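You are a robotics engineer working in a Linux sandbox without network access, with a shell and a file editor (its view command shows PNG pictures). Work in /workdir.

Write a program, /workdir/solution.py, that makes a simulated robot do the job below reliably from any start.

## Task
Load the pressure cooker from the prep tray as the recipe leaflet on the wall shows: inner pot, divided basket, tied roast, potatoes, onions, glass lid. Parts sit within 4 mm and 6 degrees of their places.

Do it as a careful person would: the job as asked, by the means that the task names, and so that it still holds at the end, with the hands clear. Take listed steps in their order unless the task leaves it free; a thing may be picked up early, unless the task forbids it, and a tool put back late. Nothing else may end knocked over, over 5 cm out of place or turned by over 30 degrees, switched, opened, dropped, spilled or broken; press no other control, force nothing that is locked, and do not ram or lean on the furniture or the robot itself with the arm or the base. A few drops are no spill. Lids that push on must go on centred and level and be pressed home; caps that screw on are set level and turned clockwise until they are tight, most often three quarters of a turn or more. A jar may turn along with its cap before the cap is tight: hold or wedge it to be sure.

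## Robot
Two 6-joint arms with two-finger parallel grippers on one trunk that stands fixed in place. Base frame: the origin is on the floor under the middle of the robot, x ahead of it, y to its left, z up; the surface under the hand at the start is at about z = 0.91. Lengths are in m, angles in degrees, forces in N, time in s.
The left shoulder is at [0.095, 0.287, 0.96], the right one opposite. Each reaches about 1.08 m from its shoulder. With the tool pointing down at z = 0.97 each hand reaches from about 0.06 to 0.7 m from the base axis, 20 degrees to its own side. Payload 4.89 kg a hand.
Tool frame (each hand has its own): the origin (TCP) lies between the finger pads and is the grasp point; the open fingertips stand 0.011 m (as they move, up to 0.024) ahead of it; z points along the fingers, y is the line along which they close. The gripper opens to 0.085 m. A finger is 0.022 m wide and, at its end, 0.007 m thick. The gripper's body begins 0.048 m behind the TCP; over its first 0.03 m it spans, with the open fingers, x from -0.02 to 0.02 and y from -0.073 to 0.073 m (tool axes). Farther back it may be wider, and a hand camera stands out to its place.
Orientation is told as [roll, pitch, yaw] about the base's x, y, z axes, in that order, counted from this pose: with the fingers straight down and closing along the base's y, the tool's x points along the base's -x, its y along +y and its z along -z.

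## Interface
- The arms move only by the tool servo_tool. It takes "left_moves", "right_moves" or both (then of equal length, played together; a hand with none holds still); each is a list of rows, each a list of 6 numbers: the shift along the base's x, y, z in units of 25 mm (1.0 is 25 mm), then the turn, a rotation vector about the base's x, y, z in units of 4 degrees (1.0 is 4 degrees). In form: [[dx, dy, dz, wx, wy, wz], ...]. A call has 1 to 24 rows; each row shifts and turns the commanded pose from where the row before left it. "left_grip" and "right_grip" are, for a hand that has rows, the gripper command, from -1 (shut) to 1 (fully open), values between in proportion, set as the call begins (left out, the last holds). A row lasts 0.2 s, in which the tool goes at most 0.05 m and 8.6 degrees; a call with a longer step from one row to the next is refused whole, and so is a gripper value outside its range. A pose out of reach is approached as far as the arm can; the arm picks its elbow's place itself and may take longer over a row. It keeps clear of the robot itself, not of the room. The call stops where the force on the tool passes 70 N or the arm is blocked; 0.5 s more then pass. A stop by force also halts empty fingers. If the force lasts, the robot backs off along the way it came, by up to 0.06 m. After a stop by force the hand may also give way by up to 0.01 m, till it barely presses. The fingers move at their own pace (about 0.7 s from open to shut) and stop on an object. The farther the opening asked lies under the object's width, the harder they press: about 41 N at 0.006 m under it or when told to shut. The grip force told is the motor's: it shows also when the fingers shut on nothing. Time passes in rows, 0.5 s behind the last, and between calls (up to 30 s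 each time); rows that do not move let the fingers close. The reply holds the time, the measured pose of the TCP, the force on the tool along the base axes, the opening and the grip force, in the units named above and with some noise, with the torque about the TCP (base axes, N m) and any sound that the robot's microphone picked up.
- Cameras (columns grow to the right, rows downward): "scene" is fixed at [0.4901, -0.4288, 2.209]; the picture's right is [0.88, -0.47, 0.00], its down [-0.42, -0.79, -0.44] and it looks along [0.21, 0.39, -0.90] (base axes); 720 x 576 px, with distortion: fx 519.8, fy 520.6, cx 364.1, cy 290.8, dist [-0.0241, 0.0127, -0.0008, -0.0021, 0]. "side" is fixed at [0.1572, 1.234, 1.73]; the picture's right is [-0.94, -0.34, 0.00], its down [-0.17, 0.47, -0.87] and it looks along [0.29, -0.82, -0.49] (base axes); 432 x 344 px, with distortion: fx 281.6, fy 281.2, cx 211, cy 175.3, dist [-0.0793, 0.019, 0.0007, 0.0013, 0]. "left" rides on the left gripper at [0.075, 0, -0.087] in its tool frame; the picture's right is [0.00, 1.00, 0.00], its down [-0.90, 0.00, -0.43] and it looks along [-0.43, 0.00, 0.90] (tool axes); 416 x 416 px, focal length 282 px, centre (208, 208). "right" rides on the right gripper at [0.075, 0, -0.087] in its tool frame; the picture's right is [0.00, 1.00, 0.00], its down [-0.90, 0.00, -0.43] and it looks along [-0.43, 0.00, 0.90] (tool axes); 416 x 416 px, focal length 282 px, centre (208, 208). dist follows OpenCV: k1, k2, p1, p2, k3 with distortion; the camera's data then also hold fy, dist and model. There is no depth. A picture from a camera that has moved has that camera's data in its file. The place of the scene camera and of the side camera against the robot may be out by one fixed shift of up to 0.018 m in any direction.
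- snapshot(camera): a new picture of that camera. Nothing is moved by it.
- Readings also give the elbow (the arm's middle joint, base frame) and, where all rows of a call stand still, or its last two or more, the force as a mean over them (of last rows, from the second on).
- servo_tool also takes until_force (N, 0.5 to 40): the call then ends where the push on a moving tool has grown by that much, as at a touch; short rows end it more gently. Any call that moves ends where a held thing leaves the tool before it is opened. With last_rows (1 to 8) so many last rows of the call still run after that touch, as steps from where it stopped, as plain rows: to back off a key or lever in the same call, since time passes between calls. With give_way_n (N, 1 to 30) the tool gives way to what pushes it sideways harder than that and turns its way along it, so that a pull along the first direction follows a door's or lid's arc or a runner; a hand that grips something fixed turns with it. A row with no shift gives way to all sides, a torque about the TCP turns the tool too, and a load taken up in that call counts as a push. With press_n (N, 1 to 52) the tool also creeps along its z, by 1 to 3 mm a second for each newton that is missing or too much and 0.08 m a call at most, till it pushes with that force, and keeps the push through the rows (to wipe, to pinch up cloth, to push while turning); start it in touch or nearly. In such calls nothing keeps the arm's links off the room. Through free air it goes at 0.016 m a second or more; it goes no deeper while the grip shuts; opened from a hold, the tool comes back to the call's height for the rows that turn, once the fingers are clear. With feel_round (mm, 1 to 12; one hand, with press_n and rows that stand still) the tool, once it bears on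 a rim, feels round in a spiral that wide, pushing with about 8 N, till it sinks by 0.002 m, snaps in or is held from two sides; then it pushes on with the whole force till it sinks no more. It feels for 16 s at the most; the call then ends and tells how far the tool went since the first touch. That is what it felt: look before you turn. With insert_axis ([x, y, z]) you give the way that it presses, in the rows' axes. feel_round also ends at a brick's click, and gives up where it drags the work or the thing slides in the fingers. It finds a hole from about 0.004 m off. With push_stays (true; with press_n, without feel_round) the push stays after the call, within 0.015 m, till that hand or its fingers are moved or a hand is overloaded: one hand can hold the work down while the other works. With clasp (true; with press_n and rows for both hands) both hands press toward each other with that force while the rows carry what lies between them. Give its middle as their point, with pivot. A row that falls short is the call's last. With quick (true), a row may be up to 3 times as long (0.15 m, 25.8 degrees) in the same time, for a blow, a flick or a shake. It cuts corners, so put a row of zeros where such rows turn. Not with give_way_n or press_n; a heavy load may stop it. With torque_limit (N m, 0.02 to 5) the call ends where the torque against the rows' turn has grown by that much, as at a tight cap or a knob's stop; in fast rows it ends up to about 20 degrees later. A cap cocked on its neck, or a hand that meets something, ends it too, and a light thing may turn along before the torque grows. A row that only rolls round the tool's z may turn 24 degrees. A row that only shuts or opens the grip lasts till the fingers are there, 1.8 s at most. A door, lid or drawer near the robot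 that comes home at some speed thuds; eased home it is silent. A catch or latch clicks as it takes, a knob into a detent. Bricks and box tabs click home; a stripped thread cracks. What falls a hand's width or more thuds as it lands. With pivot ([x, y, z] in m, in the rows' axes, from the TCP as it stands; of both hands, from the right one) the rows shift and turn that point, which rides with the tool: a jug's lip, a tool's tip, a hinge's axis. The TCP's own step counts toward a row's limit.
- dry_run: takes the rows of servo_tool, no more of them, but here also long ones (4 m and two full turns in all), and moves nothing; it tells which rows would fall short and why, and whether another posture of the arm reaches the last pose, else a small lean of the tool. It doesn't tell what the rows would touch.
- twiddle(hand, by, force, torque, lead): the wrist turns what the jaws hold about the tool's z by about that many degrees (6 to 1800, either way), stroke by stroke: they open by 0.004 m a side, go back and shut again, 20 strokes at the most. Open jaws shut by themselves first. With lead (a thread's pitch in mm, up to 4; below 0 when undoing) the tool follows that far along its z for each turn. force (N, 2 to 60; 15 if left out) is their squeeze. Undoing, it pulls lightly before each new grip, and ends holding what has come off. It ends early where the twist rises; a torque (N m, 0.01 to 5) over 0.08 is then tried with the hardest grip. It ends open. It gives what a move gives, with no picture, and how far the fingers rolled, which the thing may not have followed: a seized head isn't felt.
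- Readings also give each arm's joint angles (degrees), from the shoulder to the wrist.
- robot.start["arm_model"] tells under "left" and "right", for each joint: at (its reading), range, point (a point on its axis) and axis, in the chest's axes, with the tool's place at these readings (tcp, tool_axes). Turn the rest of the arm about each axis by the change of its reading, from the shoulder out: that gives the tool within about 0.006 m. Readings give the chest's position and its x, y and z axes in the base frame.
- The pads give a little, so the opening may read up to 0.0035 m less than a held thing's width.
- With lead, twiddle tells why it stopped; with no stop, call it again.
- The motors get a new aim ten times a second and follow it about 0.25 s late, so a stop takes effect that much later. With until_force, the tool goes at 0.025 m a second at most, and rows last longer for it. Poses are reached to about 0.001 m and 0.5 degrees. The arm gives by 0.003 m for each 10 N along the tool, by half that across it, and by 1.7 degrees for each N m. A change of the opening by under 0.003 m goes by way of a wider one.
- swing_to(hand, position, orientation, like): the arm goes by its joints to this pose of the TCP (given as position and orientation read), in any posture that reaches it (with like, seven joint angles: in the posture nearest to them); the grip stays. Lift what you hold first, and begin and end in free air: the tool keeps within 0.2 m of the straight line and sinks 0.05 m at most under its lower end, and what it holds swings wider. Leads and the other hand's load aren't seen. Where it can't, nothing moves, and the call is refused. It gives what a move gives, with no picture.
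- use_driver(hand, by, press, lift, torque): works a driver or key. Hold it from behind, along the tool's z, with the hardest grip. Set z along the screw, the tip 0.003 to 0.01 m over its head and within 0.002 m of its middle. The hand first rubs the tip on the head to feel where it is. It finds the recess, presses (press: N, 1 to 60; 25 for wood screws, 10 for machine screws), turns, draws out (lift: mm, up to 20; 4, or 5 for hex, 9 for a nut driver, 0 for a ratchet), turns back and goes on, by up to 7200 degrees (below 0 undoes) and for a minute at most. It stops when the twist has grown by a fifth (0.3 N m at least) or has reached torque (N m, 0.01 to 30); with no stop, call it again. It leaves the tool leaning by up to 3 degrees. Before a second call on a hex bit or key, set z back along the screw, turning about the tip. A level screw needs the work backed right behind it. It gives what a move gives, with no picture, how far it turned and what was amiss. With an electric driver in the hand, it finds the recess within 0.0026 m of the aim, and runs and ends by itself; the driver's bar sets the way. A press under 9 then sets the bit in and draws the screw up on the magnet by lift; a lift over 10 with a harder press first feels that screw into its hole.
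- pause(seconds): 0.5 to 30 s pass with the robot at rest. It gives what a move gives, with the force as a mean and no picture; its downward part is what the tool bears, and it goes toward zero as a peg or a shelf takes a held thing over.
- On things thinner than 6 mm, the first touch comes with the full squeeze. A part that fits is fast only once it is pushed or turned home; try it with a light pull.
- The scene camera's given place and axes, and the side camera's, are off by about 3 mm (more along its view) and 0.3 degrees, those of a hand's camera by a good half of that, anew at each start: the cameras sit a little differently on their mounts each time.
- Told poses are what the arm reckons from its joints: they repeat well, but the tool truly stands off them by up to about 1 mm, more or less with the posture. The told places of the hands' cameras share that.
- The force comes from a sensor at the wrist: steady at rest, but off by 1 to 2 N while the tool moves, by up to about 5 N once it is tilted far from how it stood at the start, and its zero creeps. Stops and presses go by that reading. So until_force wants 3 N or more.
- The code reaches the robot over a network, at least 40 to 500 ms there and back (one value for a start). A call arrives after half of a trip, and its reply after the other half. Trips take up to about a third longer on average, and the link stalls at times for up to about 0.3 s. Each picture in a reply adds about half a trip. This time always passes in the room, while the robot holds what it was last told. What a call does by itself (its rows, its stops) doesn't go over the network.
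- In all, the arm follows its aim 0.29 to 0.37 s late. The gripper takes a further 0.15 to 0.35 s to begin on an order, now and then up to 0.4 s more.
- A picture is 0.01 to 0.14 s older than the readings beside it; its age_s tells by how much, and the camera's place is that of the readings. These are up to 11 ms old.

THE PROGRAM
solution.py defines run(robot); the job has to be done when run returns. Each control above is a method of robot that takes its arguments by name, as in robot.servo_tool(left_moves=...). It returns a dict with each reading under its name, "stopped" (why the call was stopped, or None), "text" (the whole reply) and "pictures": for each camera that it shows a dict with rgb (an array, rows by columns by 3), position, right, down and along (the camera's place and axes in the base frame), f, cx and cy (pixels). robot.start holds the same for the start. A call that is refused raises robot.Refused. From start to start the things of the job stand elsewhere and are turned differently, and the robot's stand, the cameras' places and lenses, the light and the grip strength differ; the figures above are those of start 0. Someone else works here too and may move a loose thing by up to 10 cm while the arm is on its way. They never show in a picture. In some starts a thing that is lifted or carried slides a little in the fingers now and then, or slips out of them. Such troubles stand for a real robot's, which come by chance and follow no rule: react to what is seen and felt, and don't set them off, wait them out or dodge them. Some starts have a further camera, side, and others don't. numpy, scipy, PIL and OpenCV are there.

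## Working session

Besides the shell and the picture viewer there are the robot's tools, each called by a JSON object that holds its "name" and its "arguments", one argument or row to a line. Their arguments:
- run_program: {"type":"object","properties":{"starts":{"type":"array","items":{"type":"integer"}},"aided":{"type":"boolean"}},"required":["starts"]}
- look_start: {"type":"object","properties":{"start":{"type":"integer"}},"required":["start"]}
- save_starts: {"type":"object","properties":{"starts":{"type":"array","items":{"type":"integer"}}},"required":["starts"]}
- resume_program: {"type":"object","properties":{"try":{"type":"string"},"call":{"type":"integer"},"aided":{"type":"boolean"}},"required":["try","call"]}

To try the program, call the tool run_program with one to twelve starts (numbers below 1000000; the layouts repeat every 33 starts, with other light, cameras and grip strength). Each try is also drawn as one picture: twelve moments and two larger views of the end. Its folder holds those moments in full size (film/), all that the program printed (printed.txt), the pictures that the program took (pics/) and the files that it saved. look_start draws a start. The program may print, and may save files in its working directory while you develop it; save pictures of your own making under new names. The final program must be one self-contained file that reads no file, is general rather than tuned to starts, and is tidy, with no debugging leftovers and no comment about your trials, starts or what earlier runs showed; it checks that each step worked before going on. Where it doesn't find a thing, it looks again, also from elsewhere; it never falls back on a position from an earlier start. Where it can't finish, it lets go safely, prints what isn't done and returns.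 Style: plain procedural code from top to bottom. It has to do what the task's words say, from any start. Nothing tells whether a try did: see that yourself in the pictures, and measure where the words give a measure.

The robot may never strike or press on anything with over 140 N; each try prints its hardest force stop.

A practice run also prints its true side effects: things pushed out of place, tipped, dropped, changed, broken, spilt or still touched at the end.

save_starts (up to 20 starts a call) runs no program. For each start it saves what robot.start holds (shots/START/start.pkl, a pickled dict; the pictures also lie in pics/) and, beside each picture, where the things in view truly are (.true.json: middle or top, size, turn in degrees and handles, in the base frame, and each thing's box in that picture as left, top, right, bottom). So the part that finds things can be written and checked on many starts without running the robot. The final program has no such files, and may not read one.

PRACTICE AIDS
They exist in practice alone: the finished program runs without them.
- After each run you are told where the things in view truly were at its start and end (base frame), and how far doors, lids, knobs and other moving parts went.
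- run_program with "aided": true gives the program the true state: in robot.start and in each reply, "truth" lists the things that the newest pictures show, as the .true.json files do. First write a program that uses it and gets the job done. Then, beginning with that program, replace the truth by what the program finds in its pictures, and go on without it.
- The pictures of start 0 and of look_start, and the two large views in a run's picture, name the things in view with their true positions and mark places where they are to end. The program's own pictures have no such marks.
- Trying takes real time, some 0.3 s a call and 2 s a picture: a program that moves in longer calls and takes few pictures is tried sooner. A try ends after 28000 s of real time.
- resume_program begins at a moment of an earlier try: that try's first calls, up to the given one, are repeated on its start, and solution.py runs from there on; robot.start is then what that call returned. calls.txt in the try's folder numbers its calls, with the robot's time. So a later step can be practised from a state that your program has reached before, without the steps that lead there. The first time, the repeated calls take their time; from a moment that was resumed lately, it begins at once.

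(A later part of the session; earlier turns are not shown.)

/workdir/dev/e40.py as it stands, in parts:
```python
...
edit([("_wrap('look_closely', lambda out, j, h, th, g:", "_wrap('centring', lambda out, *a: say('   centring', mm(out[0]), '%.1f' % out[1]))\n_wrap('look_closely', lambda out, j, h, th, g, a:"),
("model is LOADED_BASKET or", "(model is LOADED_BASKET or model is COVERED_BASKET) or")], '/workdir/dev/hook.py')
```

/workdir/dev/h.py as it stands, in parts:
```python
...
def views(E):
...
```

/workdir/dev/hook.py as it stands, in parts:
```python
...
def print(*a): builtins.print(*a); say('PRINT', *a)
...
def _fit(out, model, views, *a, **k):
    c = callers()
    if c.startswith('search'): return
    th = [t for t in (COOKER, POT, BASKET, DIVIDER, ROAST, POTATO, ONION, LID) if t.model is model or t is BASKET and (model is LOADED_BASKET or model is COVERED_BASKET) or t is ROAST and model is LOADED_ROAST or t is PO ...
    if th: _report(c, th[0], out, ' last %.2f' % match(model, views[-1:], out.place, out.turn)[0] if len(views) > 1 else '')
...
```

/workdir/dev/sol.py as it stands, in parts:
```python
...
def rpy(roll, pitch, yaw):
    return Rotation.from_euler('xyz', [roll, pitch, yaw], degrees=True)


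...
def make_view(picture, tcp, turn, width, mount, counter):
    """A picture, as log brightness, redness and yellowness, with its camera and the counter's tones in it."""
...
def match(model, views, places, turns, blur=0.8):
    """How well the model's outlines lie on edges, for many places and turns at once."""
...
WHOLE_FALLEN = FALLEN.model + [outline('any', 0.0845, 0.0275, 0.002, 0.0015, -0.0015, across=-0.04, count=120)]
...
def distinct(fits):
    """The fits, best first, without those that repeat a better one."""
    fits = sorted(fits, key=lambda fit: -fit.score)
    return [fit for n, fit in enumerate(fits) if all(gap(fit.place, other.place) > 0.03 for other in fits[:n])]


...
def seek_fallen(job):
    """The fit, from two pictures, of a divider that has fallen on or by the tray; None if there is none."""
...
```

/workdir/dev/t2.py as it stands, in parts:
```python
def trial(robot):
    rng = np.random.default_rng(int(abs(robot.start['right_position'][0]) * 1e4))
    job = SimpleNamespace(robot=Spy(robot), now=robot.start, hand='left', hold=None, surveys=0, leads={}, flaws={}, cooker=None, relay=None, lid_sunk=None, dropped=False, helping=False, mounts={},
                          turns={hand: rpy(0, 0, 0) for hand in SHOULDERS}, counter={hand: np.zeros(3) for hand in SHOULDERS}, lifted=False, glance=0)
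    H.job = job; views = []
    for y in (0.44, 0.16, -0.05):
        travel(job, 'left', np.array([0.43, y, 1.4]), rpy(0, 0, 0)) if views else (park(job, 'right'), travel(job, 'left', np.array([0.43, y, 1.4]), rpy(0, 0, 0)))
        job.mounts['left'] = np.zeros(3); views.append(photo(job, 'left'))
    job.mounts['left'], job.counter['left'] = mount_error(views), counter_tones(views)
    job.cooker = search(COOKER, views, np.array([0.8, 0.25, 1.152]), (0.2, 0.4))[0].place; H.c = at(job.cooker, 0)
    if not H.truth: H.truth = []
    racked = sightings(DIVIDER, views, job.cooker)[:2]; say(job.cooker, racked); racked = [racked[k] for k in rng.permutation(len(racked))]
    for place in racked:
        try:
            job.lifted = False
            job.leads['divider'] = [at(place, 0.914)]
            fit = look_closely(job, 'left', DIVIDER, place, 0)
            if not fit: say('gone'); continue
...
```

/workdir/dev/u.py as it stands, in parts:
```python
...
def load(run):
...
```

{"name": "run_program", "arguments": {
  "starts": [1,4,7,10,16,21],
  "aided": true
}}

```text
start 1: the program ran to its end; ended at 21 s after 8 calls; force stops 0; side effects: none; picture: runs/063_start1/film.png
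truly, at the start (base frame, m): inner pot middle [0.428, 0.713, 0.992], turned -81.0 degrees; roasting basket middle [0.416, 0.45, 0.977], turned 93.0 degrees; basket divider middle [0.408, 0.224, 0.955], turned -89.0 degrees; basket divider middle [0.409, 0.179, 0.955], turned -89.0 degrees; tied roast middle [0.409, 0.106, 0.942], turned 3.0 degrees; red potato middle [0.365, 0.021, 0.935], turned -89.0 degrees; white onion middle [0.455, 0.022, 0.936], turned -89.0 degrees; red potato middle [0.459, -0.052, 0.935], turned -92.0 degrees; white onion middle [0.455, -0.279, 0.932], turned -137.0 degrees; glass lid middle [0.705, 0.656, 0.935], turned -90.0 degrees; plus key middle [0.557, 0.321, 1.068], slid to -0.0 (shut 0.0, open 0.002); prep tray middle [0.409, 0.194, 0.921], turned -89.0 degrees; minus key middle [0.56, 0.409, 1.068], slid to -0.0 (shut 0.0, open 0.002); rice paddle middle [0.568, -0.063, 0.915], turned -87.0 degrees; steam key middle [0.557, 0.329, 1.022], slid to -0.0 (shut 0.0, open 0.002); meat key middle [0.558, 0.365, 1.022], slid to -0.0 (shut 0.0, open 0.002)
truly, at the end (base frame, m): inner pot middle [0.428, 0.713, 0.992], turned -81.0 degrees; roasting basket middle [0.416, 0.45, 0.977], turned 93.0 degrees; basket divider middle [0.408, 0.224, 0.955], turned -89.0 degrees; basket divider middle [0.409, 0.179, 0.955], turned -89.0 degrees; tied roast middle [0.409, 0.106, 0.942], turned 3.0 degrees; red potato middle [0.365, 0.021, 0.935], turned -89.0 degrees; white onion middle [0.455, 0.022, 0.936], turned -89.0 degrees; red potato middle [0.459, -0.052, 0.935], turned -92.0 degrees; white onion middle [0.455, -0.279, 0.932], turned -137.0 degrees; glass lid middle [0.705, 0.656, 0.935], turned -90.0 degrees
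truly, parts that move: plus key slides from 0 (shut) to 2 (open) mm: -0 at the start, -0 to -0 on the way, -0 at the end; minus key slides from 0 (shut) to 2 (open) mm: -0 at the start, -0 to -0 on the way, -0 at the end; steam key slides from 0 (shut) to 2 (open) mm: -0 at the start, -0 to -0 on the way, -0 at the end; meat key slides from 0 (shut) to 2 (open) mm: -0 at the start, -0 to -0 on the way, -0 at the end; rice key slides from 0 (shut) to 2 (open) mm: -0 at the start, -0 to -0 on the way, -0 at the end; warm key slides from 0 (shut) to 2 (open) mm: -0 at the start, -0 to -0 on the way, -0 at the end; sear key slides from 0 (shut) to 2 (open) mm: -0 at the start, -0 to -0 on the way, -0 at the end

start 4: the program ran to its end; ended at 17 s after 8 calls; force stops 0; side effects: none; picture: runs/063_start4/film.png
truly, at the start (base frame, m): inner pot middle [0.48, 0.715, 0.992], turned -82.0 degrees; roasting basket middle [0.465, 0.345, 0.979], turned -90.0 degrees; basket divider middle [0.465, 0.205, 0.955], turned -90.0 degrees; basket divider middle [0.465, 0.16, 0.955], turned -90.0 degrees; tied roast middle [0.465, 0.087, 0.942], turned 2.0 degrees; red potato middle [0.42, 0.003, 0.935], turned -90.0 degrees; white onion middle [0.51, 0.003, 0.936], turned -90.0 degrees; red potato middle [0.34, -0.099, 0.932], turned 15.0 degrees; white onion middle [0.478, -0.177, 0.932], turned -68.0 degrees; glass lid middle [0.755, 0.656, 0.935], turned -90.0 degrees; minus key middle [0.61, 0.409, 1.068], slid to -0.0 (shut 0.0, open 0.002); plus key middle [0.607, 0.321, 1.068], slid to -0.0 (shut 0.0, open 0.002); rice key middle [0.61, 0.401, 1.022], slid to -0.0 (shut 0.0, open 0.002); meat key middle [0.608, 0.365, 1.022], slid to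 -0.0 (shut 0.0, open 0.002); steam key middle [0.607, 0.329, 1.022], slid to -0.0 (shut 0.0, open 0.002); sear key middle [0.61, 0.401, 0.993], slid to -0.0 (shut 0.0, open 0.002)
truly, at the end (base frame, m): inner pot middle [0.48, 0.715, 0.992], turned -82.0 degrees; roasting basket middle [0.465, 0.345, 0.979], turned -90.0 degrees; basket divider middle [0.465, 0.205, 0.955], turned -90.0 degrees; basket divider middle [0.465, 0.16, 0.955], turned -90.0 degrees; tied roast middle [0.465, 0.087, 0.942], turned 2.0 degrees; red potato middle [0.42, 0.003, 0.935], turned -90.0 degrees; white onion middle [0.51, 0.003, 0.936], turned -90.0 degrees; red potato middle [0.34, -0.099, 0.932], turned 15.0 degrees; white onion middle [0.478, -0.177, 0.932], turned -68.0 degrees; glass lid middle [0.755, 0.656, 0.935], turned -90.0 degrees
truly, parts that move: minus key slides from 0 (shut) to 2 (open) mm: -0 at the start, -0 to -0 on the way, -0 at the end; plus key slides from 0 (shut) to 2 (open) mm: -0 at the start, -0 to -0 on the way, -0 at the end; rice key slides from 0 (shut) to 2 (open) mm: -0 at the start, -0 to -0 on the way, -0 at the end; meat key slides from 0 (shut) to 2 (open) mm: -0 at the start, -0 to -0 on the way, -0 at the end; steam key slides from 0 (shut) to 2 (open) mm: -0 at the start, -0 to -0 on the way, -0 at the end; sear key slides from 0 (shut) to 2 (open) mm: -0 at the start, -0 to -0 on the way, -0 at the end

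start 7: the program ran to its end; ended at 17 s after 8 calls; force stops 0; side effects: none; picture: runs/063_start7/film.png
truly, at the start (base frame, m): inner pot middle [0.478, 0.498, 0.992], turned -80.0 degrees; roasting basket middle [0.464, 0.214, 0.979], turned 20.0 degrees; basket divider middle [0.465, 0.005, 0.955], turned -90.0 degrees; basket divider middle [0.465, -0.04, 0.955], turned -90.0 degrees; tied roast middle [0.465, -0.113, 0.942], turned 2.0 degrees; red potato middle [0.42, -0.197, 0.935], turned -90.0 degrees; white onion middle [0.51, -0.197, 0.936], turned -90.0 degrees; red potato middle [0.432, -0.369, 0.931], turned 73.0 degrees; white onion middle [0.53, -0.267, 0.936], turned -115.0 degrees; glass lid middle [0.754, 0.456, 0.935], turned -90.0 degrees; minus key middle [0.61, 0.209, 1.068], slid to -0.0 (shut 0.0, open 0.002); plus key middle [0.607, 0.121, 1.068], slid to -0.0 (shut 0.0, open 0.002); rice key middle [0.61, 0.201, 1.022], slid to -0.0 (shut 0.0, open 0.002); meat key middle [0.608, 0.165, 1.022], slid to -0.0 (shut 0.0, open 0.002); steam key middle [0.607, 0.129, 1.022], slid to -0.0 (shut 0.0, open 0.002); sear key middle [0.61, 0.201, 0.993], slid to -0.0 (shut 0.0, open 0.002)
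truly, at the end (base frame, m): inner pot middle [0.478, 0.498, 0.992], turned -80.0 degrees; roasting basket middle [0.464, 0.214, 0.979], turned 20.0 degrees; basket divider middle [0.465, 0.005, 0.955], turned -90.0 degrees; basket divider middle [0.465, -0.04, 0.955], turned -90.0 degrees; tied roast middle [0.465, -0.113, 0.942], turned 2.0 degrees; red potato middle [0.42, -0.197, 0.935], turned -90.0 degrees; white onion middle [0.51, -0.197, 0.936], turned -90.0 degrees; red potato middle [0.432, -0.369, 0.931], turned 73.0 degrees; white onion middle [0.53, -0.267, 0.936], turned -115.0 degrees; glass lid middle [0.754, 0.456, 0.935], turned -90.0 degrees; plus key middle [0.607, 0.121, 1.068], slid to -0.0 (shut 0.0, open 0.002)
truly, parts that move: minus key slides from 0 (shut) to 2 (open) mm: -0 at the start, -0 to -0 on the way, -0 at the end; plus key slides from 0 (shut) to 2 (open) mm: -0 at the start, -0 to -0 on the way, -0 at the end; rice key slides from 0 (shut) to 2 (open) mm: -0 at the start, -0 to -0 on the way, -0 at the end; meat key slides from 0 (shut) to 2 (open) mm: -0 at the start, -0 to -0 on the way, -0 at the end; steam key slides from 0 (shut) to 2 (open) mm: -0 at the start, -0 to -0 on the way, -0 at the end; sear key slides from 0 (shut) to 2 (open) mm: -0 at the start, -0 to -0 on the way, -0 at the end; slow key slides from 0 (shut) to 2 (open) mm: -0 at the start, -0 to -0 on the way, -0 at the end

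start 10: the program ran to its end; ended at 16 s after 8 calls; force stops 0; side effects: none; picture: runs/063_start10/film.png
truly, at the start (base frame, m): inner pot middle [0.436, 0.61, 0.992], turned -85.0 degrees; roasting basket middle [0.379, 0.36, 0.977], turned 114.0 degrees; basket divider middle [0.4, 0.114, 0.955], turned -91.0 degrees; basket divider middle [0.399, 0.069, 0.955], turned -91.0 degrees; tied roast middle [0.374, 0.003, 0.942], turned 177.0 degrees; red potato middle [0.351, -0.086, 0.935], turned -91.0 degrees; white onion middle [0.441, -0.089, 0.936], turned -91.0 degrees; red potato middle [0.312, -0.171, 0.935], turned -108.0 degrees; white onion middle [0.446, -0.272, 0.932], turned 44.0 degrees; glass lid middle [0.704, 0.556, 0.935], turned -90.0 degrees; minus key middle [0.56, 0.309, 1.068], slid to -0.0 (shut 0.0, open 0.002); plus key middle [0.557, 0.222, 1.068], slid to -0.0 (shut 0.0, open 0.002); rice paddle middle [0.568, -0.162, 0.915], turned -87.0 degrees; beef roast middle [0.679, -0.394, 0.94]; rice key middle [0.56, 0.301, 1.022], slid to -0.0 (shut 0.0, open 0.002); meat key middle [0.558, 0.266, 1.022], slid to -0.0 (shut 0.0, open 0.002)
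truly, at the end (base frame, m): inner pot middle [0.436, 0.61, 0.992], turned -85.0 degrees; roasting basket middle [0.379, 0.36, 0.977], turned 114.0 degrees; basket divider middle [0.4, 0.114, 0.955], turned -91.0 degrees; basket divider middle [0.399, 0.069, 0.955], turned -91.0 degrees; tied roast middle [0.374, 0.003, 0.942], turned 177.0 degrees; red potato middle [0.351, -0.086, 0.935], turned -91.0 degrees; white onion middle [0.441, -0.089, 0.936], turned -91.0 degrees; red potato middle [0.312, -0.171, 0.935], turned -108.0 degrees; white onion middle [0.446, -0.272, 0.932], turned 44.0 degrees; glass lid middle [0.704, 0.556, 0.935], turned -90.0 degrees; plus key middle [0.557, 0.222, 1.068], slid to -0.0 (shut 0.0, open 0.002)
truly, parts that move: minus key slides from 0 (shut) to 2 (open) mm: -0 at the start, -0 to -0 on the way, -0 at the end; plus key slides from 0 (shut) to 2 (open) mm: -0 at the start, -0 to -0 on the way, -0 at the end; rice key slides from 0 (shut) to 2 (open) mm: -0 at the start, -0 to -0 on the way, -0 at the end; meat key slides from 0 (shut) to 2 (open) mm: -0 at the start, -0 to -0 on the way, -0 at the end; steam key slides from 0 (shut) to 2 (open) mm: -0 at the start, -0 to -0 on the way, -0 at the end; sear key slides from 0 (shut) to 2 (open) mm: -0 at the start, -0 to -0 on the way, -0 at the end; warm key slides from 0 (shut) to 2 (open) mm: -0 at the start, -0 to -0 on the way, -0 at the end

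start 16: the program ran to its end; ended at 18 s after 8 calls; force stops 0; side effects: none; picture: runs/063_start16/film.png
truly, at the start (base frame, m): inner pot middle [0.477, 0.413, 0.992], turned -84.0 degrees; roasting basket middle [0.45, 0.143, 0.977], turned 81.0 degrees; basket divider middle [0.465, -0.095, 0.955], turned -90.0 degrees; basket divider middle [0.465, -0.14, 0.955], turned -90.0 degrees; tied roast middle [0.465, -0.213, 0.942], turned 2.0 degrees; red potato middle [0.42, -0.297, 0.935], turned -90.0 degrees; white onion middle [0.501, -0.511, 0.932], turned 81.0 degrees; red potato middle [0.397, -0.46, 0.931], turned -141.0 degrees; white onion middle [0.535, -0.313, 0.936], turned -92.0 degrees; glass lid middle [0.754, 0.356, 0.935], turned -90.0 degrees; minus key middle [0.61, 0.109, 1.068], slid to -0.0 (shut 0.0, open 0.002); plus key middle [0.607, 0.021, 1.068], slid to -0.0 (shut 0.0, open 0.002); rice key middle [0.61, 0.101, 1.022], slid to -0.0 (shut 0.0, open 0.002); meat key middle [0.608, 0.065, 1.022], slid to -0.0 (shut 0.0, open 0.002); steam key middle [0.607, 0.029, 1.022], slid to -0.0 (shut 0.0, open 0.002); sear key middle [0.61, 0.101, 0.993], slid to -0.0 (shut 0.0, open 0.002)
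truly, at the end (base frame, m): inner pot middle [0.477, 0.413, 0.992], turned -84.0 degrees; roasting basket middle [0.45, 0.143, 0.977], turned 81.0 degrees; basket divider middle [0.465, -0.095, 0.955], turned -90.0 degrees; basket divider middle [0.465, -0.14, 0.955], turned -90.0 degrees; tied roast middle [0.465, -0.213, 0.942], turned 2.0 degrees; red potato middle [0.42, -0.297, 0.935], turned -90.0 degrees; white onion middle [0.501, -0.511, 0.932], turned 81.0 degrees; red potato middle [0.397, -0.46, 0.931], turned -141.0 degrees; white onion middle [0.535, -0.313, 0.936], turned -92.0 degrees; glass lid middle [0.754, 0.356, 0.935], turned -90.0 degrees; plus key middle [0.607, 0.021, 1.068], slid to -0.0 (shut 0.0, open 0.002); minus key middle [0.61, 0.109, 1.068], slid to -0.0 (shut 0.0, open 0.002); steam key middle [0.607, 0.029, 1.022], slid to -0.0 (shut 0.0, open 0.002); meat key middle [0.608, 0.065, 1.022], slid to -0.0 (shut 0.0, open 0.002); rice key middle [0.61, 0.101, 1.022], slid to -0.0 (shut 0.0, open 0.002)
truly, parts that move: minus key slides from 0 (shut) to 2 (open) mm: -0 at the start, -0 to -0 on the way, -0 at the end; plus key slides from 0 (shut) to 2 (open) mm: -0 at the start, -0 to -0 on the way, -0 at the end; rice key slides from 0 (shut) to 2 (open) mm: -0 at the start, -0 to -0 on the way, -0 at the end; meat key slides from 0 (shut) to 2 (open) mm: -0 at the start, -0 to -0 on the way, -0 at the end; steam key slides from 0 (shut) to 2 (open) mm: -0 at the start, -0 to -0 on the way, -0 at the end; sear key slides from 0 (shut) to 2 (open) mm: -0 at the start, -0 to -0 on the way, -0 at the end; box near outer flap turns from 0 (shut) to 150 (open) degrees: 6.4 at the start, 6.4 to 6.4 on the way, 6.4 at the end

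start 21: the program ran to its end; ended at 19 s after 8 calls; force stops 0; side effects: none; picture: runs/063_start21/film.png
truly, at the start (base frame, m): inner pot middle [0.53, 0.465, 0.992], turned -82.0 degrees; roasting basket middle [0.482, 0.218, 0.977], turned -91.0 degrees; basket divider middle [0.515, -0.045, 0.955], turned -90.0 degrees; basket divider middle [0.515, -0.09, 0.955], turned -90.0 degrees; tied roast middle [0.515, -0.163, 0.942], turned 2.0 degrees; red potato middle [0.47, -0.247, 0.935], turned -90.0 degrees; white onion middle [0.56, -0.247, 0.936], turned -90.0 degrees; red potato middle [0.469, -0.426, 0.931], turned -68.0 degrees; white onion middle [0.56, -0.315, 0.936], turned -20.0 degrees; glass lid middle [0.804, 0.406, 0.935], turned -90.0 degrees; minus key middle [0.66, 0.159, 1.068], slid to -0.0 (shut 0.0, open 0.002); plus key middle [0.657, 0.072, 1.068], slid to -0.0 (shut 0.0, open 0.002); prep tray middle [0.515, -0.075, 0.921], turned -90.0 degrees; meat key middle [0.658, 0.116, 1.022], slid to -0.0 (shut 0.0, open 0.002); rice key middle [0.66, 0.151, 1.022], slid to -0.0 (shut 0.0, open 0.002); steam key middle [0.657, 0.08, 1.022], slid to -0.0 (shut 0.0, open 0.002)
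truly, at the end (base frame, m): inner pot middle [0.53, 0.465, 0.992], turned -82.0 degrees; roasting basket middle [0.482, 0.218, 0.977], turned -91.0 degrees; basket divider middle [0.515, -0.045, 0.955], turned -90.0 degrees; basket divider middle [0.515, -0.09, 0.955], turned -90.0 degrees; tied roast middle [0.515, -0.163, 0.942], turned 2.0 degrees; red potato middle [0.47, -0.247, 0.935], turned -90.0 degrees; white onion middle [0.56, -0.247, 0.936], turned -90.0 degrees; red potato middle [0.469, -0.426, 0.931], turned -68.0 degrees; white onion middle [0.56, -0.315, 0.936], turned -20.0 degrees; glass lid middle [0.804, 0.406, 0.935], turned -90.0 degrees; plus key middle [0.657, 0.072, 1.068], slid to -0.0 (shut 0.0, open 0.002)
truly, parts that move: minus key slides from 0 (shut) to 2 (open) mm: -0 at the start, -0 to -0 on the way, -0 at the end; plus key slides from 0 (shut) to 2 (open) mm: -0 at the start, -0 to -0 on the way, -0 at the end; meat key slides from 0 (shut) to 2 (open) mm: -0 at the start, -0 to -0 on the way, -0 at the end; rice key slides from 0 (shut) to 2 (open) mm: -0 at the start, -0 to -0 on the way, -0 at the end; steam key slides from 0 (shut) to 2 (open) mm: -0 at the start, -0 to -0 on the way, -0 at the end; slow key slides from 0 (shut) to 2 (open) mm: -0 at the start, -0 to -0 on the way, -0 at the end
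```

```bash
cd /workdir; for d in runs/063_*; do echo == $d; grep -v "release\|close left\|refine<grasp\|array(\[0\.[0-9]*, *-*0\.[0-9]*, *1" $d/notes.txt | sed -e 's/np.float64//; s/array//' | cut -c1-190; done
```

```text
== runs/063_start1
   #8 refine<search<trial cooker score 1.57 last 0.00
   #8 refine<search<trial cooker score 0.49 last 0.00
   #8 refine<search<trial cooker score 0.38 last 0.03
   #8 refine<search<trial cooker score 0.36 last 0.00
   #8 refine<search<trial cooker score 0.41 last -0.00
   #8 refine<search<trial cooker score 0.35 last 0.10
   #8 refine<search<trial cooker score 0.49 last 0.00
   #8 refine<search<trial cooker score 0.31 last 0.00
[0.7 0.4 1.2] []
== runs/063_start10
   #8 refine<search<trial cooker score 1.43 last 0.15
   #8 refine<search<trial cooker score 0.38 last 0.09
   #8 refine<search<trial cooker score 0.32 last 0.05
   #8 refine<search<trial cooker score 0.30 last 0.06
   #8 refine<search<trial cooker score 0.34 last 0.00
   #8 refine<search<trial cooker score 0.30 last 0.01
   #8 refine<search<trial cooker score 0.31 last 0.03
   #8 refine<search<trial cooker score 0.29 last 0.10
[0.7 0.3 1.2] []
== runs/063_start16
   #8 refine<search<trial cooker score 1.58 last 1.20
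   #8 refine<search<trial cooker score 0.45 last 0.42
   #8 refine<search<trial cooker score 0.33 last 0.34
   #8 refine<search<trial cooker score 0.27 last 0.16
   #8 refine<search<trial cooker score 0.33 last 0.21
   #8 refine<search<trial cooker score 0.25 last 0.31
   #8 refine<search<trial cooker score 0.33 last 0.33
   #8 refine<search<trial cooker score 0.31 last 0.06
[0.8 0.1 1.2] []
== runs/063_start21
   #8 refine<search<trial cooker score 1.43 last 0.68
   #8 refine<search<trial cooker score 0.47 last 0.58
   #8 refine<search<trial cooker score 0.40 last 0.25
   #8 refine<search<trial cooker score 0.35 last 0.31
   #8 refine<search<trial cooker score 0.41 last 0.20
   #8 refine<search<trial cooker score 0.29 last 0.19
   #8 refine<search<trial cooker score 0.29 last 0.17
   #8 refine<search<trial cooker score 0.30 last 0.44
[0.8 0.1 1.2] []
== runs/063_start4
   #8 refine<search<trial cooker score 1.61 last 0.00
   #8 refine<search<trial cooker score 0.35 last 0.00
   #8 refine<search<trial cooker score 0.44 last 0.08
   #8 refine<search<trial cooker score 0.46 last 0.00
   #8 refine<search<trial cooker score 1.61 last 0.00
   #8 refine<search<trial cooker score 0.37 last 0.00
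   #8 refine<search<trial cooker score 0.37 last -0.01
   #8 refine<search<trial cooker score 0.35 last 0.00
[0.8 0.4 1.2] []
== runs/063_start7
   #8 refine<search<trial cooker score 1.53 last 0.94
   #8 refine<search<trial cooker score 0.38 last 0.35
   #8 refine<search<trial cooker score 1.53 last 0.94
   #8 refine<search<trial cooker score 0.32 last 0.13
   #8 refine<search<trial cooker score 0.35 last 0.36
   #8 refine<search<trial cooker score 0.30 last 0.51
   #8 refine<search<trial cooker score 0.32 last 0.21
   #8 refine<search<trial cooker score 0.29 last 0.24
[0.8 0.2 1.2] []
```

```bash
cd /workdir; python3 - <<'E'
s=open('dev/t2.py').read()
s=s.replace("    job.cooker = search","    for v in views: v.counter = job.counter['left']\n    job.cooker = search")
open('dev/t2.py','w').write(s)
s=open('dev/hook.py').read()
s=s.replace("if c.startswith('search'): return","if 'search' in c or 'seek_fallen' in c: return")
open('dev/hook.py','w').write(s)
E
cat dev/sol.py dev/hook.py dev/x12.py dev/t2.py > solution.py; cat > dev/show.sh <<'E'
for d in /workdir/runs/$1_*; do echo == $d; grep -v "release\|close left\|refine<grasp\|^\[0" $d/notes.txt | sed -e 's/np.float64//; s/array//' | cut -c1-180; done
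E
```

```text
(no output)
```

{"name": "run_program", "arguments": {
  "starts": [4,16],
  "aided": true
}}

```text
start 4: the program ran to its end; ended at 338 s after 148 calls; force stops 0; side effects: none; picture: runs/064_start4/film.png
truly, at the start (base frame, m): inner pot middle [0.48, 0.715, 0.992], turned -82.0 degrees; roasting basket middle [0.465, 0.345, 0.979], turned -90.0 degrees; basket divider middle [0.465, 0.205, 0.955], turned -90.0 degrees; basket divider middle [0.465, 0.16, 0.955], turned -90.0 degrees; tied roast middle [0.465, 0.087, 0.942], turned 2.0 degrees; red potato middle [0.42, 0.003, 0.935], turned -90.0 degrees; white onion middle [0.51, 0.003, 0.936], turned -90.0 degrees; red potato middle [0.34, -0.099, 0.932], turned 15.0 degrees; white onion middle [0.478, -0.177, 0.932], turned -68.0 degrees; glass lid middle [0.755, 0.656, 0.935], turned -90.0 degrees; minus key middle [0.61, 0.409, 1.068], slid to -0.0 (shut 0.0, open 0.002); plus key middle [0.607, 0.321, 1.068], slid to -0.0 (shut 0.0, open 0.002); rice key middle [0.61, 0.401, 1.022], slid to -0.0 (shut 0.0, open 0.002); meat key middle [0.608, 0.365, 1.022], slid to -0.0 (shut 0.0, open 0.002); steam key middle [0.607, 0.329, 1.022], slid to -0.0 (shut 0.0, open 0.002); sear key middle [0.61, 0.401, 0.993], slid to -0.0 (shut 0.0, open 0.002)
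truly, at the end (base frame, m): inner pot middle [0.48, 0.715, 0.992], turned -82.0 degrees; roasting basket middle [0.469, 0.349, 0.979], turned -88.0 degrees; basket divider middle [0.775, 0.323, 1.001], turned -91.0 degrees; basket divider middle [0.77, 0.33, 1.007], turned -91.0 degrees; tied roast middle [0.463, 0.087, 0.942], turned 2.0 degrees; red potato middle [0.42, 0.003, 0.935], turned -90.0 degrees; white onion middle [0.51, 0.003, 0.936], turned -90.0 degrees; red potato middle [0.34, -0.099, 0.932], turned 15.0 degrees; white onion middle [0.478, -0.177, 0.932], turned -68.0 degrees; glass lid middle [0.755, 0.656, 0.935], turned -90.0 degrees; pressure cooker middle [0.765, 0.36, 1.031], turned -92.0 degrees; meat key middle [0.608, 0.365, 1.022], slid to -0.0 (shut 0.0, open 0.002); steam key middle [0.607, 0.329, 1.022], slid to -0.0 (shut 0.0, open 0.002); rice key middle [0.61, 0.401, 1.022], slid to -0.0 (shut 0.0, open 0.002); slow key middle [0.608, 0.365, 0.993], slid to -0.0 (shut 0.0, open 0.002); warm key middle [0.607, 0.329, 0.993], slid to -0.0 (shut 0.0, open 0.002)
truly, parts that move: minus key slides from 0 (shut) to 2 (open) mm: -0 at the start, -0 to -0 on the way, -0 at the end; plus key slides from 0 (shut) to 2 (open) mm: -0 at the start, -0 to -0 on the way, -0 at the end; rice key slides from 0 (shut) to 2 (open) mm: -0 at the start, -0 to -0 on the way, -0 at the end; meat key slides from 0 (shut) to 2 (open) mm: -0 at the start, -0 to -0 on the way, -0 at the end; steam key slides from 0 (shut) to 2 (open) mm: -0 at the start, -0 to -0 on the way, -0 at the end; sear key slides from 0 (shut) to 2 (open) mm: -0 at the start, -0 to -0 on the way, -0 at the end; pot sensor slides from 0 (shut) to 4 (open) mm: -0 at the start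, -0 to -0 on the way, -0 at the end; start key slides from 0 (shut) to 2 (open) mm: -0 at the start, -0 to -0 on the way, -0 at the end

start 16: the program ran to its end; ended at 363 s after 145 calls; force stops 0; side effects: none; picture: runs/064_start16/film.png
truly, at the start (base frame, m): inner pot middle [0.477, 0.413, 0.992], turned -84.0 degrees; roasting basket middle [0.45, 0.143, 0.977], turned 81.0 degrees; basket divider middle [0.465, -0.095, 0.955], turned -90.0 degrees; basket divider middle [0.465, -0.14, 0.955], turned -90.0 degrees; tied roast middle [0.465, -0.213, 0.942], turned 2.0 degrees; red potato middle [0.42, -0.297, 0.935], turned -90.0 degrees; white onion middle [0.501, -0.511, 0.932], turned 81.0 degrees; red potato middle [0.397, -0.46, 0.931], turned -141.0 degrees; white onion middle [0.535, -0.313, 0.936], turned -92.0 degrees; glass lid middle [0.754, 0.356, 0.935], turned -90.0 degrees; minus key middle [0.61, 0.109, 1.068], slid to -0.0 (shut 0.0, open 0.002); plus key middle [0.607, 0.021, 1.068], slid to -0.0 (shut 0.0, open 0.002); rice key middle [0.61, 0.101, 1.022], slid to -0.0 (shut 0.0, open 0.002); meat key middle [0.608, 0.065, 1.022], slid to -0.0 (shut 0.0, open 0.002); steam key middle [0.607, 0.029, 1.022], slid to -0.0 (shut 0.0, open 0.002); sear key middle [0.61, 0.101, 0.993], slid to -0.0 (shut 0.0, open 0.002)
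truly, at the end (base frame, m): inner pot middle [0.477, 0.413, 0.992], turned -84.0 degrees; roasting basket middle [0.45, 0.143, 0.977], turned 81.0 degrees; basket divider middle [0.774, 0.097, 1.001], turned -91.0 degrees; basket divider middle [0.766, 0.089, 1.007], turned 89.0 degrees; tied roast middle [0.465, -0.213, 0.942], turned 2.0 degrees; red potato middle [0.42, -0.297, 0.935], turned -90.0 degrees; white onion middle [0.501, -0.511, 0.932], turned 81.0 degrees; red potato middle [0.397, -0.46, 0.931], turned -141.0 degrees; white onion middle [0.535, -0.313, 0.936], turned -92.0 degrees; glass lid middle [0.754, 0.356, 0.935], turned -90.0 degrees; minus key middle [0.61, 0.109, 1.068], slid to -0.0 (shut 0.0, open 0.002); plus key middle [0.607, 0.021, 1.068], slid to -0.0 (shut 0.0, open 0.002); pressure cooker middle [0.765, 0.06, 1.031], turned -92.0 degrees; meat key middle [0.608, 0.065, 1.022], slid to -0.0 (shut 0.0, open 0.002); rice key middle [0.61, 0.101, 1.022], slid to -0.0 (shut 0.0, open 0.002); steam key middle [0.607, 0.029, 1.022], slid to -0.0 (shut 0.0, open 0.002)
truly, parts that move: minus key slides from 0 (shut) to 2 (open) mm: -0 at the start, -0 to -0 on the way, -0 at the end; plus key slides from 0 (shut) to 2 (open) mm: -0 at the start, -0 to -0 on the way, -0 at the end; rice key slides from 0 (shut) to 2 (open) mm: -0 at the start, -0 to -0 on the way, -0 at the end; meat key slides from 0 (shut) to 2 (open) mm: -0 at the start, -0 to -0 on the way, -0 at the end; steam key slides from 0 (shut) to 2 (open) mm: -0 at the start, -0 to -0 on the way, -0 at the end; sear key slides from 0 (shut) to 2 (open) mm: -0 at the start, -0 to -0 on the way, -0 at the end; box near outer flap turns from 0 (shut) to 150 (open) degrees: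 6.4 at the start, 6.4 to 6.4 on the way, 6.4 at the end; warm key slides from 0 (shut) to 2 (open) mm: -0 at the start, -0 to -0 on the way, -0 at the end
```

```bash
cd /workdir; bash dev/show.sh 064
```

```text
== /workdir/runs/064_start16
   #16 shut t36 p[-299.5,-156.8,996.8] o[0.0, -0.1, 0.5] F[0.6, 0.7, -0.3] w0.0080 g39 
DROP [0.0,5.2,125.4]
SEEK ([0.6211, 0.1344, 0.9572], ([  6.3, -56.1, 171. ]), (1.14)) [([0.464, -0.041, 0.918], -89.0, 87), ([0.465, -0.14, 0.955], -90.0, 0)] 7.636791968
MISHAP the arm does not reach there
SEEK ([0.4638, -0.0151, 0.9147], ([-0.7, -4.7, 91.5]), (0.97)) [([0.464, -0.041, 0.918], -89.0, 87), ([0.465, -0.14, 0.955], -90.0, 0)] 7.525159258000002
   #44 shut t115 p[-299.4,-71.3,936.1] o[0.0, 0.1, 91.2] F[0.1, 0.1, 9.8] w0.0401 g39 
   grip right t150 p[-347.5,36.7,1166.6] o[89.2, -3.7, -44.8] F[-4.1, -0.1, -0.5] w0.0032 g34  [-0.5, 0.7, -1.0] [-0.39, -0.26, -0.01] 0.0401
   refit [0.4928, 0.101, 1.1699] [  0.   -4.7 -60.4] 0.74 [([0.48, 0.123, 1.168], 121.0, 86), ([0.465, -0.14, 0.955], -90.0, 0)]
   #63 refine<hold_upright<trial divider score 1.25 err [0.8,-0.7,-1.5] yaw -0.5 TRUE [-270.0,39.0,1145.0] y120 t0
   #69 shut t179 p[-268.9,38.2,1185.8] o[0.1, 0.0, 29.5] F[0.0, 1.7, 0.6] w0.0080 g39 
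HELD t198 p[-268.7,37.9,1285.1] o[0.0, -0.1, 29.9] F[0.6, 0.1, -0.8] w0.0080 g39  [([0.495, 0.099, 1.244], 120.0, 0), ([0.465, -0.14, 0.955], -90.0, 0)]
   #91 shut t228 p[-299.6,-202.0,996.8] o[0.2, 0.0, 0.0] F[0.8, 0.1, 1.1] w0.0080 g39 
DROP [0.0,-5.3,140.4]
SEEK ([0.4641, -0.0767, 0.9328], ([-0.5, -6. , 90.8]), (0.84)) [([0.779, 0.06, 1.041], 89.0, 3), ([0.464, -0.101, 0.933], 96.0, 90)] 5.024515517999998
   #108 shut t270 p[-299.4,-135.8,950.1] o[-0.1, 0.1, 90.5] F[0.6, -0.1, 0.2] w0.0401 g39 
   grip right t304 p[-346.6,36.8,1166.4] o[88.5, -5.2, -45.0] F[-4.1, 0.3, -1.2] w0.0032 g34  [-0.1, -0.5, -0.4] [-0.28, -0.17, -0.02] 0.0401
   refit [0.4948, 0.0979, 1.1702] [  0.   -6.  -60.4] 0.7 [([0.779, 0.06, 1.041], 89.0, 3), ([0.482, 0.12, 1.168], 118.0, 84)]
   #127 refine<hold_upright<trial divider score 1.26 err [0.8,-1.5,-0.5] yaw 0.3 TRUE [-271.0,39.0,1144.0] y120 t1
   #133 shut t333 p[-270.7,37.5,1185.0] o[-0.1, -0.2, 30.4] F[0.4, 2.9, 0.0] w0.0080 g39 
HELD t352 p[-270.4,36.5,1284.9] o[0.2, -0.2, 30.5] F[0.1, 0.1, -1.3] w0.0080 g39  [([0.779, 0.06, 1.041], 89.0, 3), ([0.494, 0.098, 1.244], 120.0, 1)]
== /workdir/runs/064_start4
   #17 shut t35 p[-298.8,-154.4,996.5] o[0.1, -0.1, 0.0] F[-0.1, -0.1, -0.1] w0.0080 g43 
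DROP [0.0,4.6,57.4]
SEEK ([0.4619, 0.2443, 0.9821], ([-15.1, -58.7,  97.1]), (0.8)) [([0.463, 0.23, 0.96], -101.0, 32), ([0.465, 0.16, 0.955], -90.0, 0)] 9.255851047
   #34 shut t79 p[-302.7,-113.2,1002.1] o[-0.1, 0.1, 96.1] F[-0.8, 0.8, 4.6] w0.0408 g42 
   grip right t110 p[-338.3,-279.0,1138.0] o[66.7, -55.8, -33.3] F[0.4, -2.6, -4.8] w0.0027 g38  [0.2, 2.7, -0.3] [0.33, -0.18, 0.17] 0.04
   refit [0.4947, 0.1019, 1.1679] [  0.4 -58.7 -60.5] 0.65 [([0.487, 0.113, 1.145], 120.0, 31), ([0.465, 0.16, 0.955], -90.0, 0)]
   #53 refine<hold_upright<trial divider score 1.26 err [-0.4,0.6,-0.5] yaw 0.4 TRUE [-270.0,-261.6,1144.0] y120 t1
   #59 shut t134 p[-270.0,-261.0,1185.8] o[-0.2, 0.1, 29.7] F[0.1, -0.6, 0.3] w0.0080 g43 
HELD t152 p[-270.2,-260.8,1285.5] o[-0.1, 0.1, 29.6] F[0.2, 0.1, -0.8] w0.0080 g43  [([0.494, 0.099, 1.244], 120.0, 1), ([0.465, 0.16, 0.955], -90.0, 0)]
   #81 shut t180 p[-298.3,-200.4,996.0] o[0.2, 0.3, 0.3] F[0.1, 0.1, 0.1] w0.0080 g43 
DROP [0.0,4.3,131.5]
SEEK ([0.4254, 0.0086, 0.9423], ([  2. , -22. ,  -0.7]), (0.68)) [([0.78, 0.359, 1.041], 89.0, 3), ([0.466, 0.128, 0.955], -88.0, 57)] 9.427732816999999
MISHAP the fallen divider is no longer where it was seen
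SEEK ([0.4649, 0.1089, 0.9711], ([  2.7, -38. , -90.5]), (0.68)) [([0.78, 0.359, 1.041], 89.0, 3), ([0.466, 0.128, 0.955], -88.0, 57)] 9.453846467999998
   #112 shut t257 p[-296.8,-254.5,991.2] o[0.3, -0.2, -91.0] F[0.3, 0.2, 8.0] w0.0405 g42 
   grip right t283 p[-342.0,-271.2,1144.3] o[78.6, -35.7, -41.7] F[1.0, -5.5, -4.9] w0.0032 g38  [-1.6, 4.6, 4.7] [-0.1, 0.16, -0.07] 0.04
   refit [0.4939, 0.1001, 1.1699] [ -0.7 -38.  -58.9] 0.56 [([0.78, 0.359, 1.041], 89.0, 3), ([0.483, 0.118, 1.153], -60.0, 52)]
   #130 refine<hold_upright<trial divider score 1.29 err [-0.4,0.7,0.5] yaw 0.5 TRUE [-271.0,-260.6,1143.0] y-60 t0
   #136 shut t309 p[-271.2,-260.1,1185.3] o[0.2, 0.3, 30.0] F[0.2, -1.5, 0.1] w0.0080 g42 
HELD t327 p[-271.1,-260.0,1285.2] o[-0.1, 0.0, 29.9] F[0.1, -0.1, -1.3] w0.0080 g42  [([0.78, 0.359, 1.041], 89.0, 3), ([0.493, 0.101, 1.244], -60.0, 1)]
```

```bash
cd /workdir/dev; head -20 h2.py; cat > fe.py <<'E'
import sys,pickle,glob,importlib,time
sys.path.insert(0,'/workdir/dev')
import numpy as np
import sol
from sol import *
from multiprocessing import Pool
def pairs():
    out=[]
    for d in ['058_start720','061_start720','064_start4','064_start16']:
        L=[e for e in pickle.load(open('/workdir/runs/%s/log.pkl'%d,'rb')) if 'seek_fallen' in e['tag']]
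        for a,b in zip(L[::2],L[1::2]): out.append((d,a,b))
    return out
def mk(e):
    n=e['now']; return make_view(e['pic'],np.array(n['left_position']),rpy(*n['left_orientation']),n['left_gripper_width'],e['mount'],e['counter'])
def one(arg):
    d,a,b=arg; views=[mk(a),mk(b)]; it=iter(views); fits=[]
    mid=views[0].eye+0.34*views[0].axes[2]
    sol.look_at=lambda *x: next(it)
    plain=sol.refine
    def rec(model,*x,**k):
        f=plain(model,*x,**k)
        if model is sol.WHOLE_FALLEN: fits.append(f)
        return f
    sol.refine=rec
    job=SimpleNamespace(cooker=mid+[.29,.13,0]); r=seek_fallen(job); sol.refine=plain
    T=[np.array(x['centre']) for x in a['truth']+b['truth'] if 'divider' in x['name'] and x['tilt']>10]
    s='%s #%d -> %s\n'%(d,a['call'],r and r.place.round(3).tolist())
    for f in distinct(fits)[:4]:
        c=f.place-f.turn.apply([0.0265,0,0]); e=min(np.linalg.norm(c-t) for t in T)
        s+='   %s %s all %.2f tab %s plate %s err %.0f\n'%(f.place.round(3).tolist(),f.turn.as_euler('xyz',degrees=True).round().tolist(),f.score,[round(float(match(WHOLE_FALLEN[:1],[v],f.place,f.turn)[0]),2) for v in views],[round(float(match(WHOLE_FALLEN[1:],[v],f.place,f.turn)[0]),2) for v in views],e*1000)
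    return s
if __name__=='__main__':
    P=pairs(); P=[P[i] for i in map(int,sys.argv[1:])] or P
    with Pool(4) as p: print(''.join(p.map(one,P,1)))
E
nproc; time python3 fe.py 1 2 3 4 5 6 7
```

```text
import sys; sys.path.insert(0,'/workdir/dev')
from lm import *
from st import hand
import sol; from sol import *
import os
np.set_printoptions(precision=1,suppress=True,linewidth=200)
MOUNT=pickle.load(open('/workdir/dev/mounts.pkl','rb'))
WID={'survey':.085,'panel':.085,'cooker':.085,'pot':.085,'pot pre':.04,'pot placed':.085,'basket':.085,'basket pre':.035,'basket placed':.085,'divider':.085,'divider pre':.03,'divider placed':.085,'roast':.085,'roast pre':.085,'roast placed':.085,'veg':.085,'veg pre':.062,'veg placed':.085,'lid':.085,'lid pre':.065,'lid placed':.085}
def V(e):
    p,R=hand(e['pic'])
    if 'mount' in e: v=make_view(e['pic'],p,R,e['now'][e['cam']+'_gripper_width'],e['mount'],e['counter'])
    else: v=make_view(e['pic'],p,R,WID.get(e['tag'],{'basket':.008,'divider':.008,'roast':.056,'veg':.045,'lid':.045}.get(e['tag'].split()[0],0.013)),np.array(MOUNT.get((e['run'],e['cam']),np.zeros(3))),np.zeros(3))
    v.rgb=e['pic']['rgb']; return v
TRUE = {'cooker': ('pressure cooker', .121), 'inner pot': ('inner pot', .083), 'basket': ('roasting basket', -.065), 'divider': ('basket divider', -.041),
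        'roast': ('tied roast', 0), 'potato': ('red potato', 0), 'onion': ('white onion', 0), 'lid': ('glass lid', -.0245)}
def T(e,th):
    n,dz=TRUE[th.name]
    return [SimpleNamespace(place=np.array(x['centre'])+dz*UP,yaw=axis_yaw(x['yaw']+(0 if th is ROAST else 90)),turn=rpy(0,0,axis_yaw(x['yaw']+(0 if th is ROAST else 90))),tilt=x['tilt'],raw=x) for x in e['truth'] if x['name']==n]
def draw(v,model,place,turn,sc=2,crop=None,g=0.7,im=None):
    if im is None: im=cv2.resize((255*(v.rgb/255.)**g*(0.6+0.4*v.free[...,None])).astype(np.uint8),None,fx=sc,fy=sc,interpolation=cv2.INTER_CUBIC)
2
061_start720 #3 -> [0.464, 0.373, 0.918]
   [0.464, 0.373, 0.918] [-0.0, 13.0, 90.0] all 0.87 tab [1.21, 1.06] plate [0.66, 0.85] err 4
   [0.426, 0.112, 0.953] [-1.0, 27.0, -1.0] all 0.71 tab [0.5, 0.0] plate [0.42, 0.49] err 247
   [0.464, 0.173, 0.958] [5.0, 6.0, 91.0] all 0.43 tab [0.69, 0.21] plate [0.37, 0.38] err 205
   [0.458, 0.224, 0.969] [-4.0, -2.0, -92.0] all 0.35 tab [0.03, 0.5] plate [0.38, 0.4] err 107
064_start4 #25 -> [0.462, 0.244, 0.982]
   [0.462, 0.244, 0.982] [-15.0, -59.0, 97.0] all 0.80 tab [1.14, 1.34] plate [0.63, 0.61] err 1
   [0.425, 0.009, 0.944] [1.0, -23.0, -0.0] all 0.67 tab [0.47, 0.0] plate [0.28, 0.86] err 231
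   [0.638, 0.434, 0.922] [-14.0, 24.0, -174.0] all 0.51 tab [0.81, -0.03] plate [0.14, 0.29] err 288
   [0.465, 0.076, 0.961] [4.0, 4.0, 91.0] all 0.44 tab [0.62, 0.14] plate [0.41, 0.45] err 180
064_start4 #89 -> [0.428, 0.014, 0.95]
   [0.428, 0.014, 0.95] [-1.0, 29.0, -0.0] all 0.70 tab [0.49, 0.0] plate [0.41, 0.5] err 130
   [0.376, 0.465, 0.926] [-9.0, -32.0, 6.0] all 0.67 tab [0.59, 0.0] plate [0.89, 0.04] err 355
   [0.465, 0.109, 0.972] [3.0, -38.0, -90.0] all 0.67 tab [0.72, 0.6] plate [0.77, 0.57] err 2
   [0.641, 0.437, 0.924] [-2.0, 1.0, -175.0] all 0.61 tab [0.79, 0.03] plate [0.09, 0.43] err 373
064_start4 #102 -> [0.428, 0.011, 0.946]
   [0.428, 0.011, 0.946] [7.0, -18.0, -3.0] all 0.72 tab [0.52, 0.0] plate [0.35, 0.86] err 134
   [0.465, 0.109, 0.971] [3.0, -38.0, -90.0] all 0.68 tab [0.71, 0.56] plate [0.82, 0.58] err 2
   [0.639, 0.435, 0.928] [-6.0, 1.0, -172.0] all 0.61 tab [0.79, 0.05] plate [0.08, 0.44] err 370
   [0.579, 0.356, 1.005] [-3.0, -34.0, -177.0] all 0.57 tab [0.51, 0.6] plate [0.32, 0.51] err 268
064_start16 #24 -> [0.464, -0.015, 0.915]
   [0.464, -0.015, 0.915] [-0.0, -5.0, 91.0] all 0.97 tab [1.28, 0.93] plate [0.89, 0.94] err 6
   [0.622, 0.094, 0.944] [-5.0, -60.0, 174.0] all 0.50 tab [0.62, 0.61] plate [0.43, 0.47] err 217
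   [0.47, -0.156, 0.947] [2.0, -3.0, -89.0] all 0.47 tab [-0.09, 0.57] plate [0.77, 0.36] err 93
   [0.465, -0.226, 0.958] [3.0, 0.0, 92.0] all 0.42 tab [0.71, 0.09] plate [0.41, 0.32] err 215
064_start16 #35 -> [0.464, -0.015, 0.915]
   [0.464, -0.015, 0.915] [-1.0, -5.0, 91.0] all 0.97 tab [1.27, 0.92] plate [0.92, 0.92] err 5
   [0.429, -0.29, 0.948] [-6.0, 23.0, -2.0] all 0.67 tab [0.49, 0.0] plate [0.42, 0.49] err 258
   [0.61, 0.091, 0.958] [-2.0, -66.0, 0.0] all 0.66 tab [0.25, 0.29] plate [0.76, 0.85] err 190
   [0.448, -0.201, 0.927] [-7.0, -32.0, -86.0] all 0.49 tab [0.36, 0.39] plate [0.61, 0.44] err 139
064_start16 #99 -> [0.464, -0.077, 0.933]
   [0.464, -0.077, 0.933] [-0.0, -7.0, 91.0] all 0.84 tab [1.19, 0.85] plate [0.63, 0.91] err 3
   [0.425, -0.29, 0.949] [3.0, -22.0, -2.0] all 0.73 tab [0.48, 0.0] plate [0.32, 0.89] err 199
   [0.609, 0.091, 0.959] [5.0, -66.0, -4.0] all 0.70 tab [0.26, 0.27] plate [0.79, 0.96] err 235
   [0.471, -0.2, 0.933] [8.0, 14.0, -84.0] all 0.44 tab [0.31, 0.46] plate [0.27, 0.66] err 74

real	0m29.393s
user	0m55.066s
sys	0m1.549s
```

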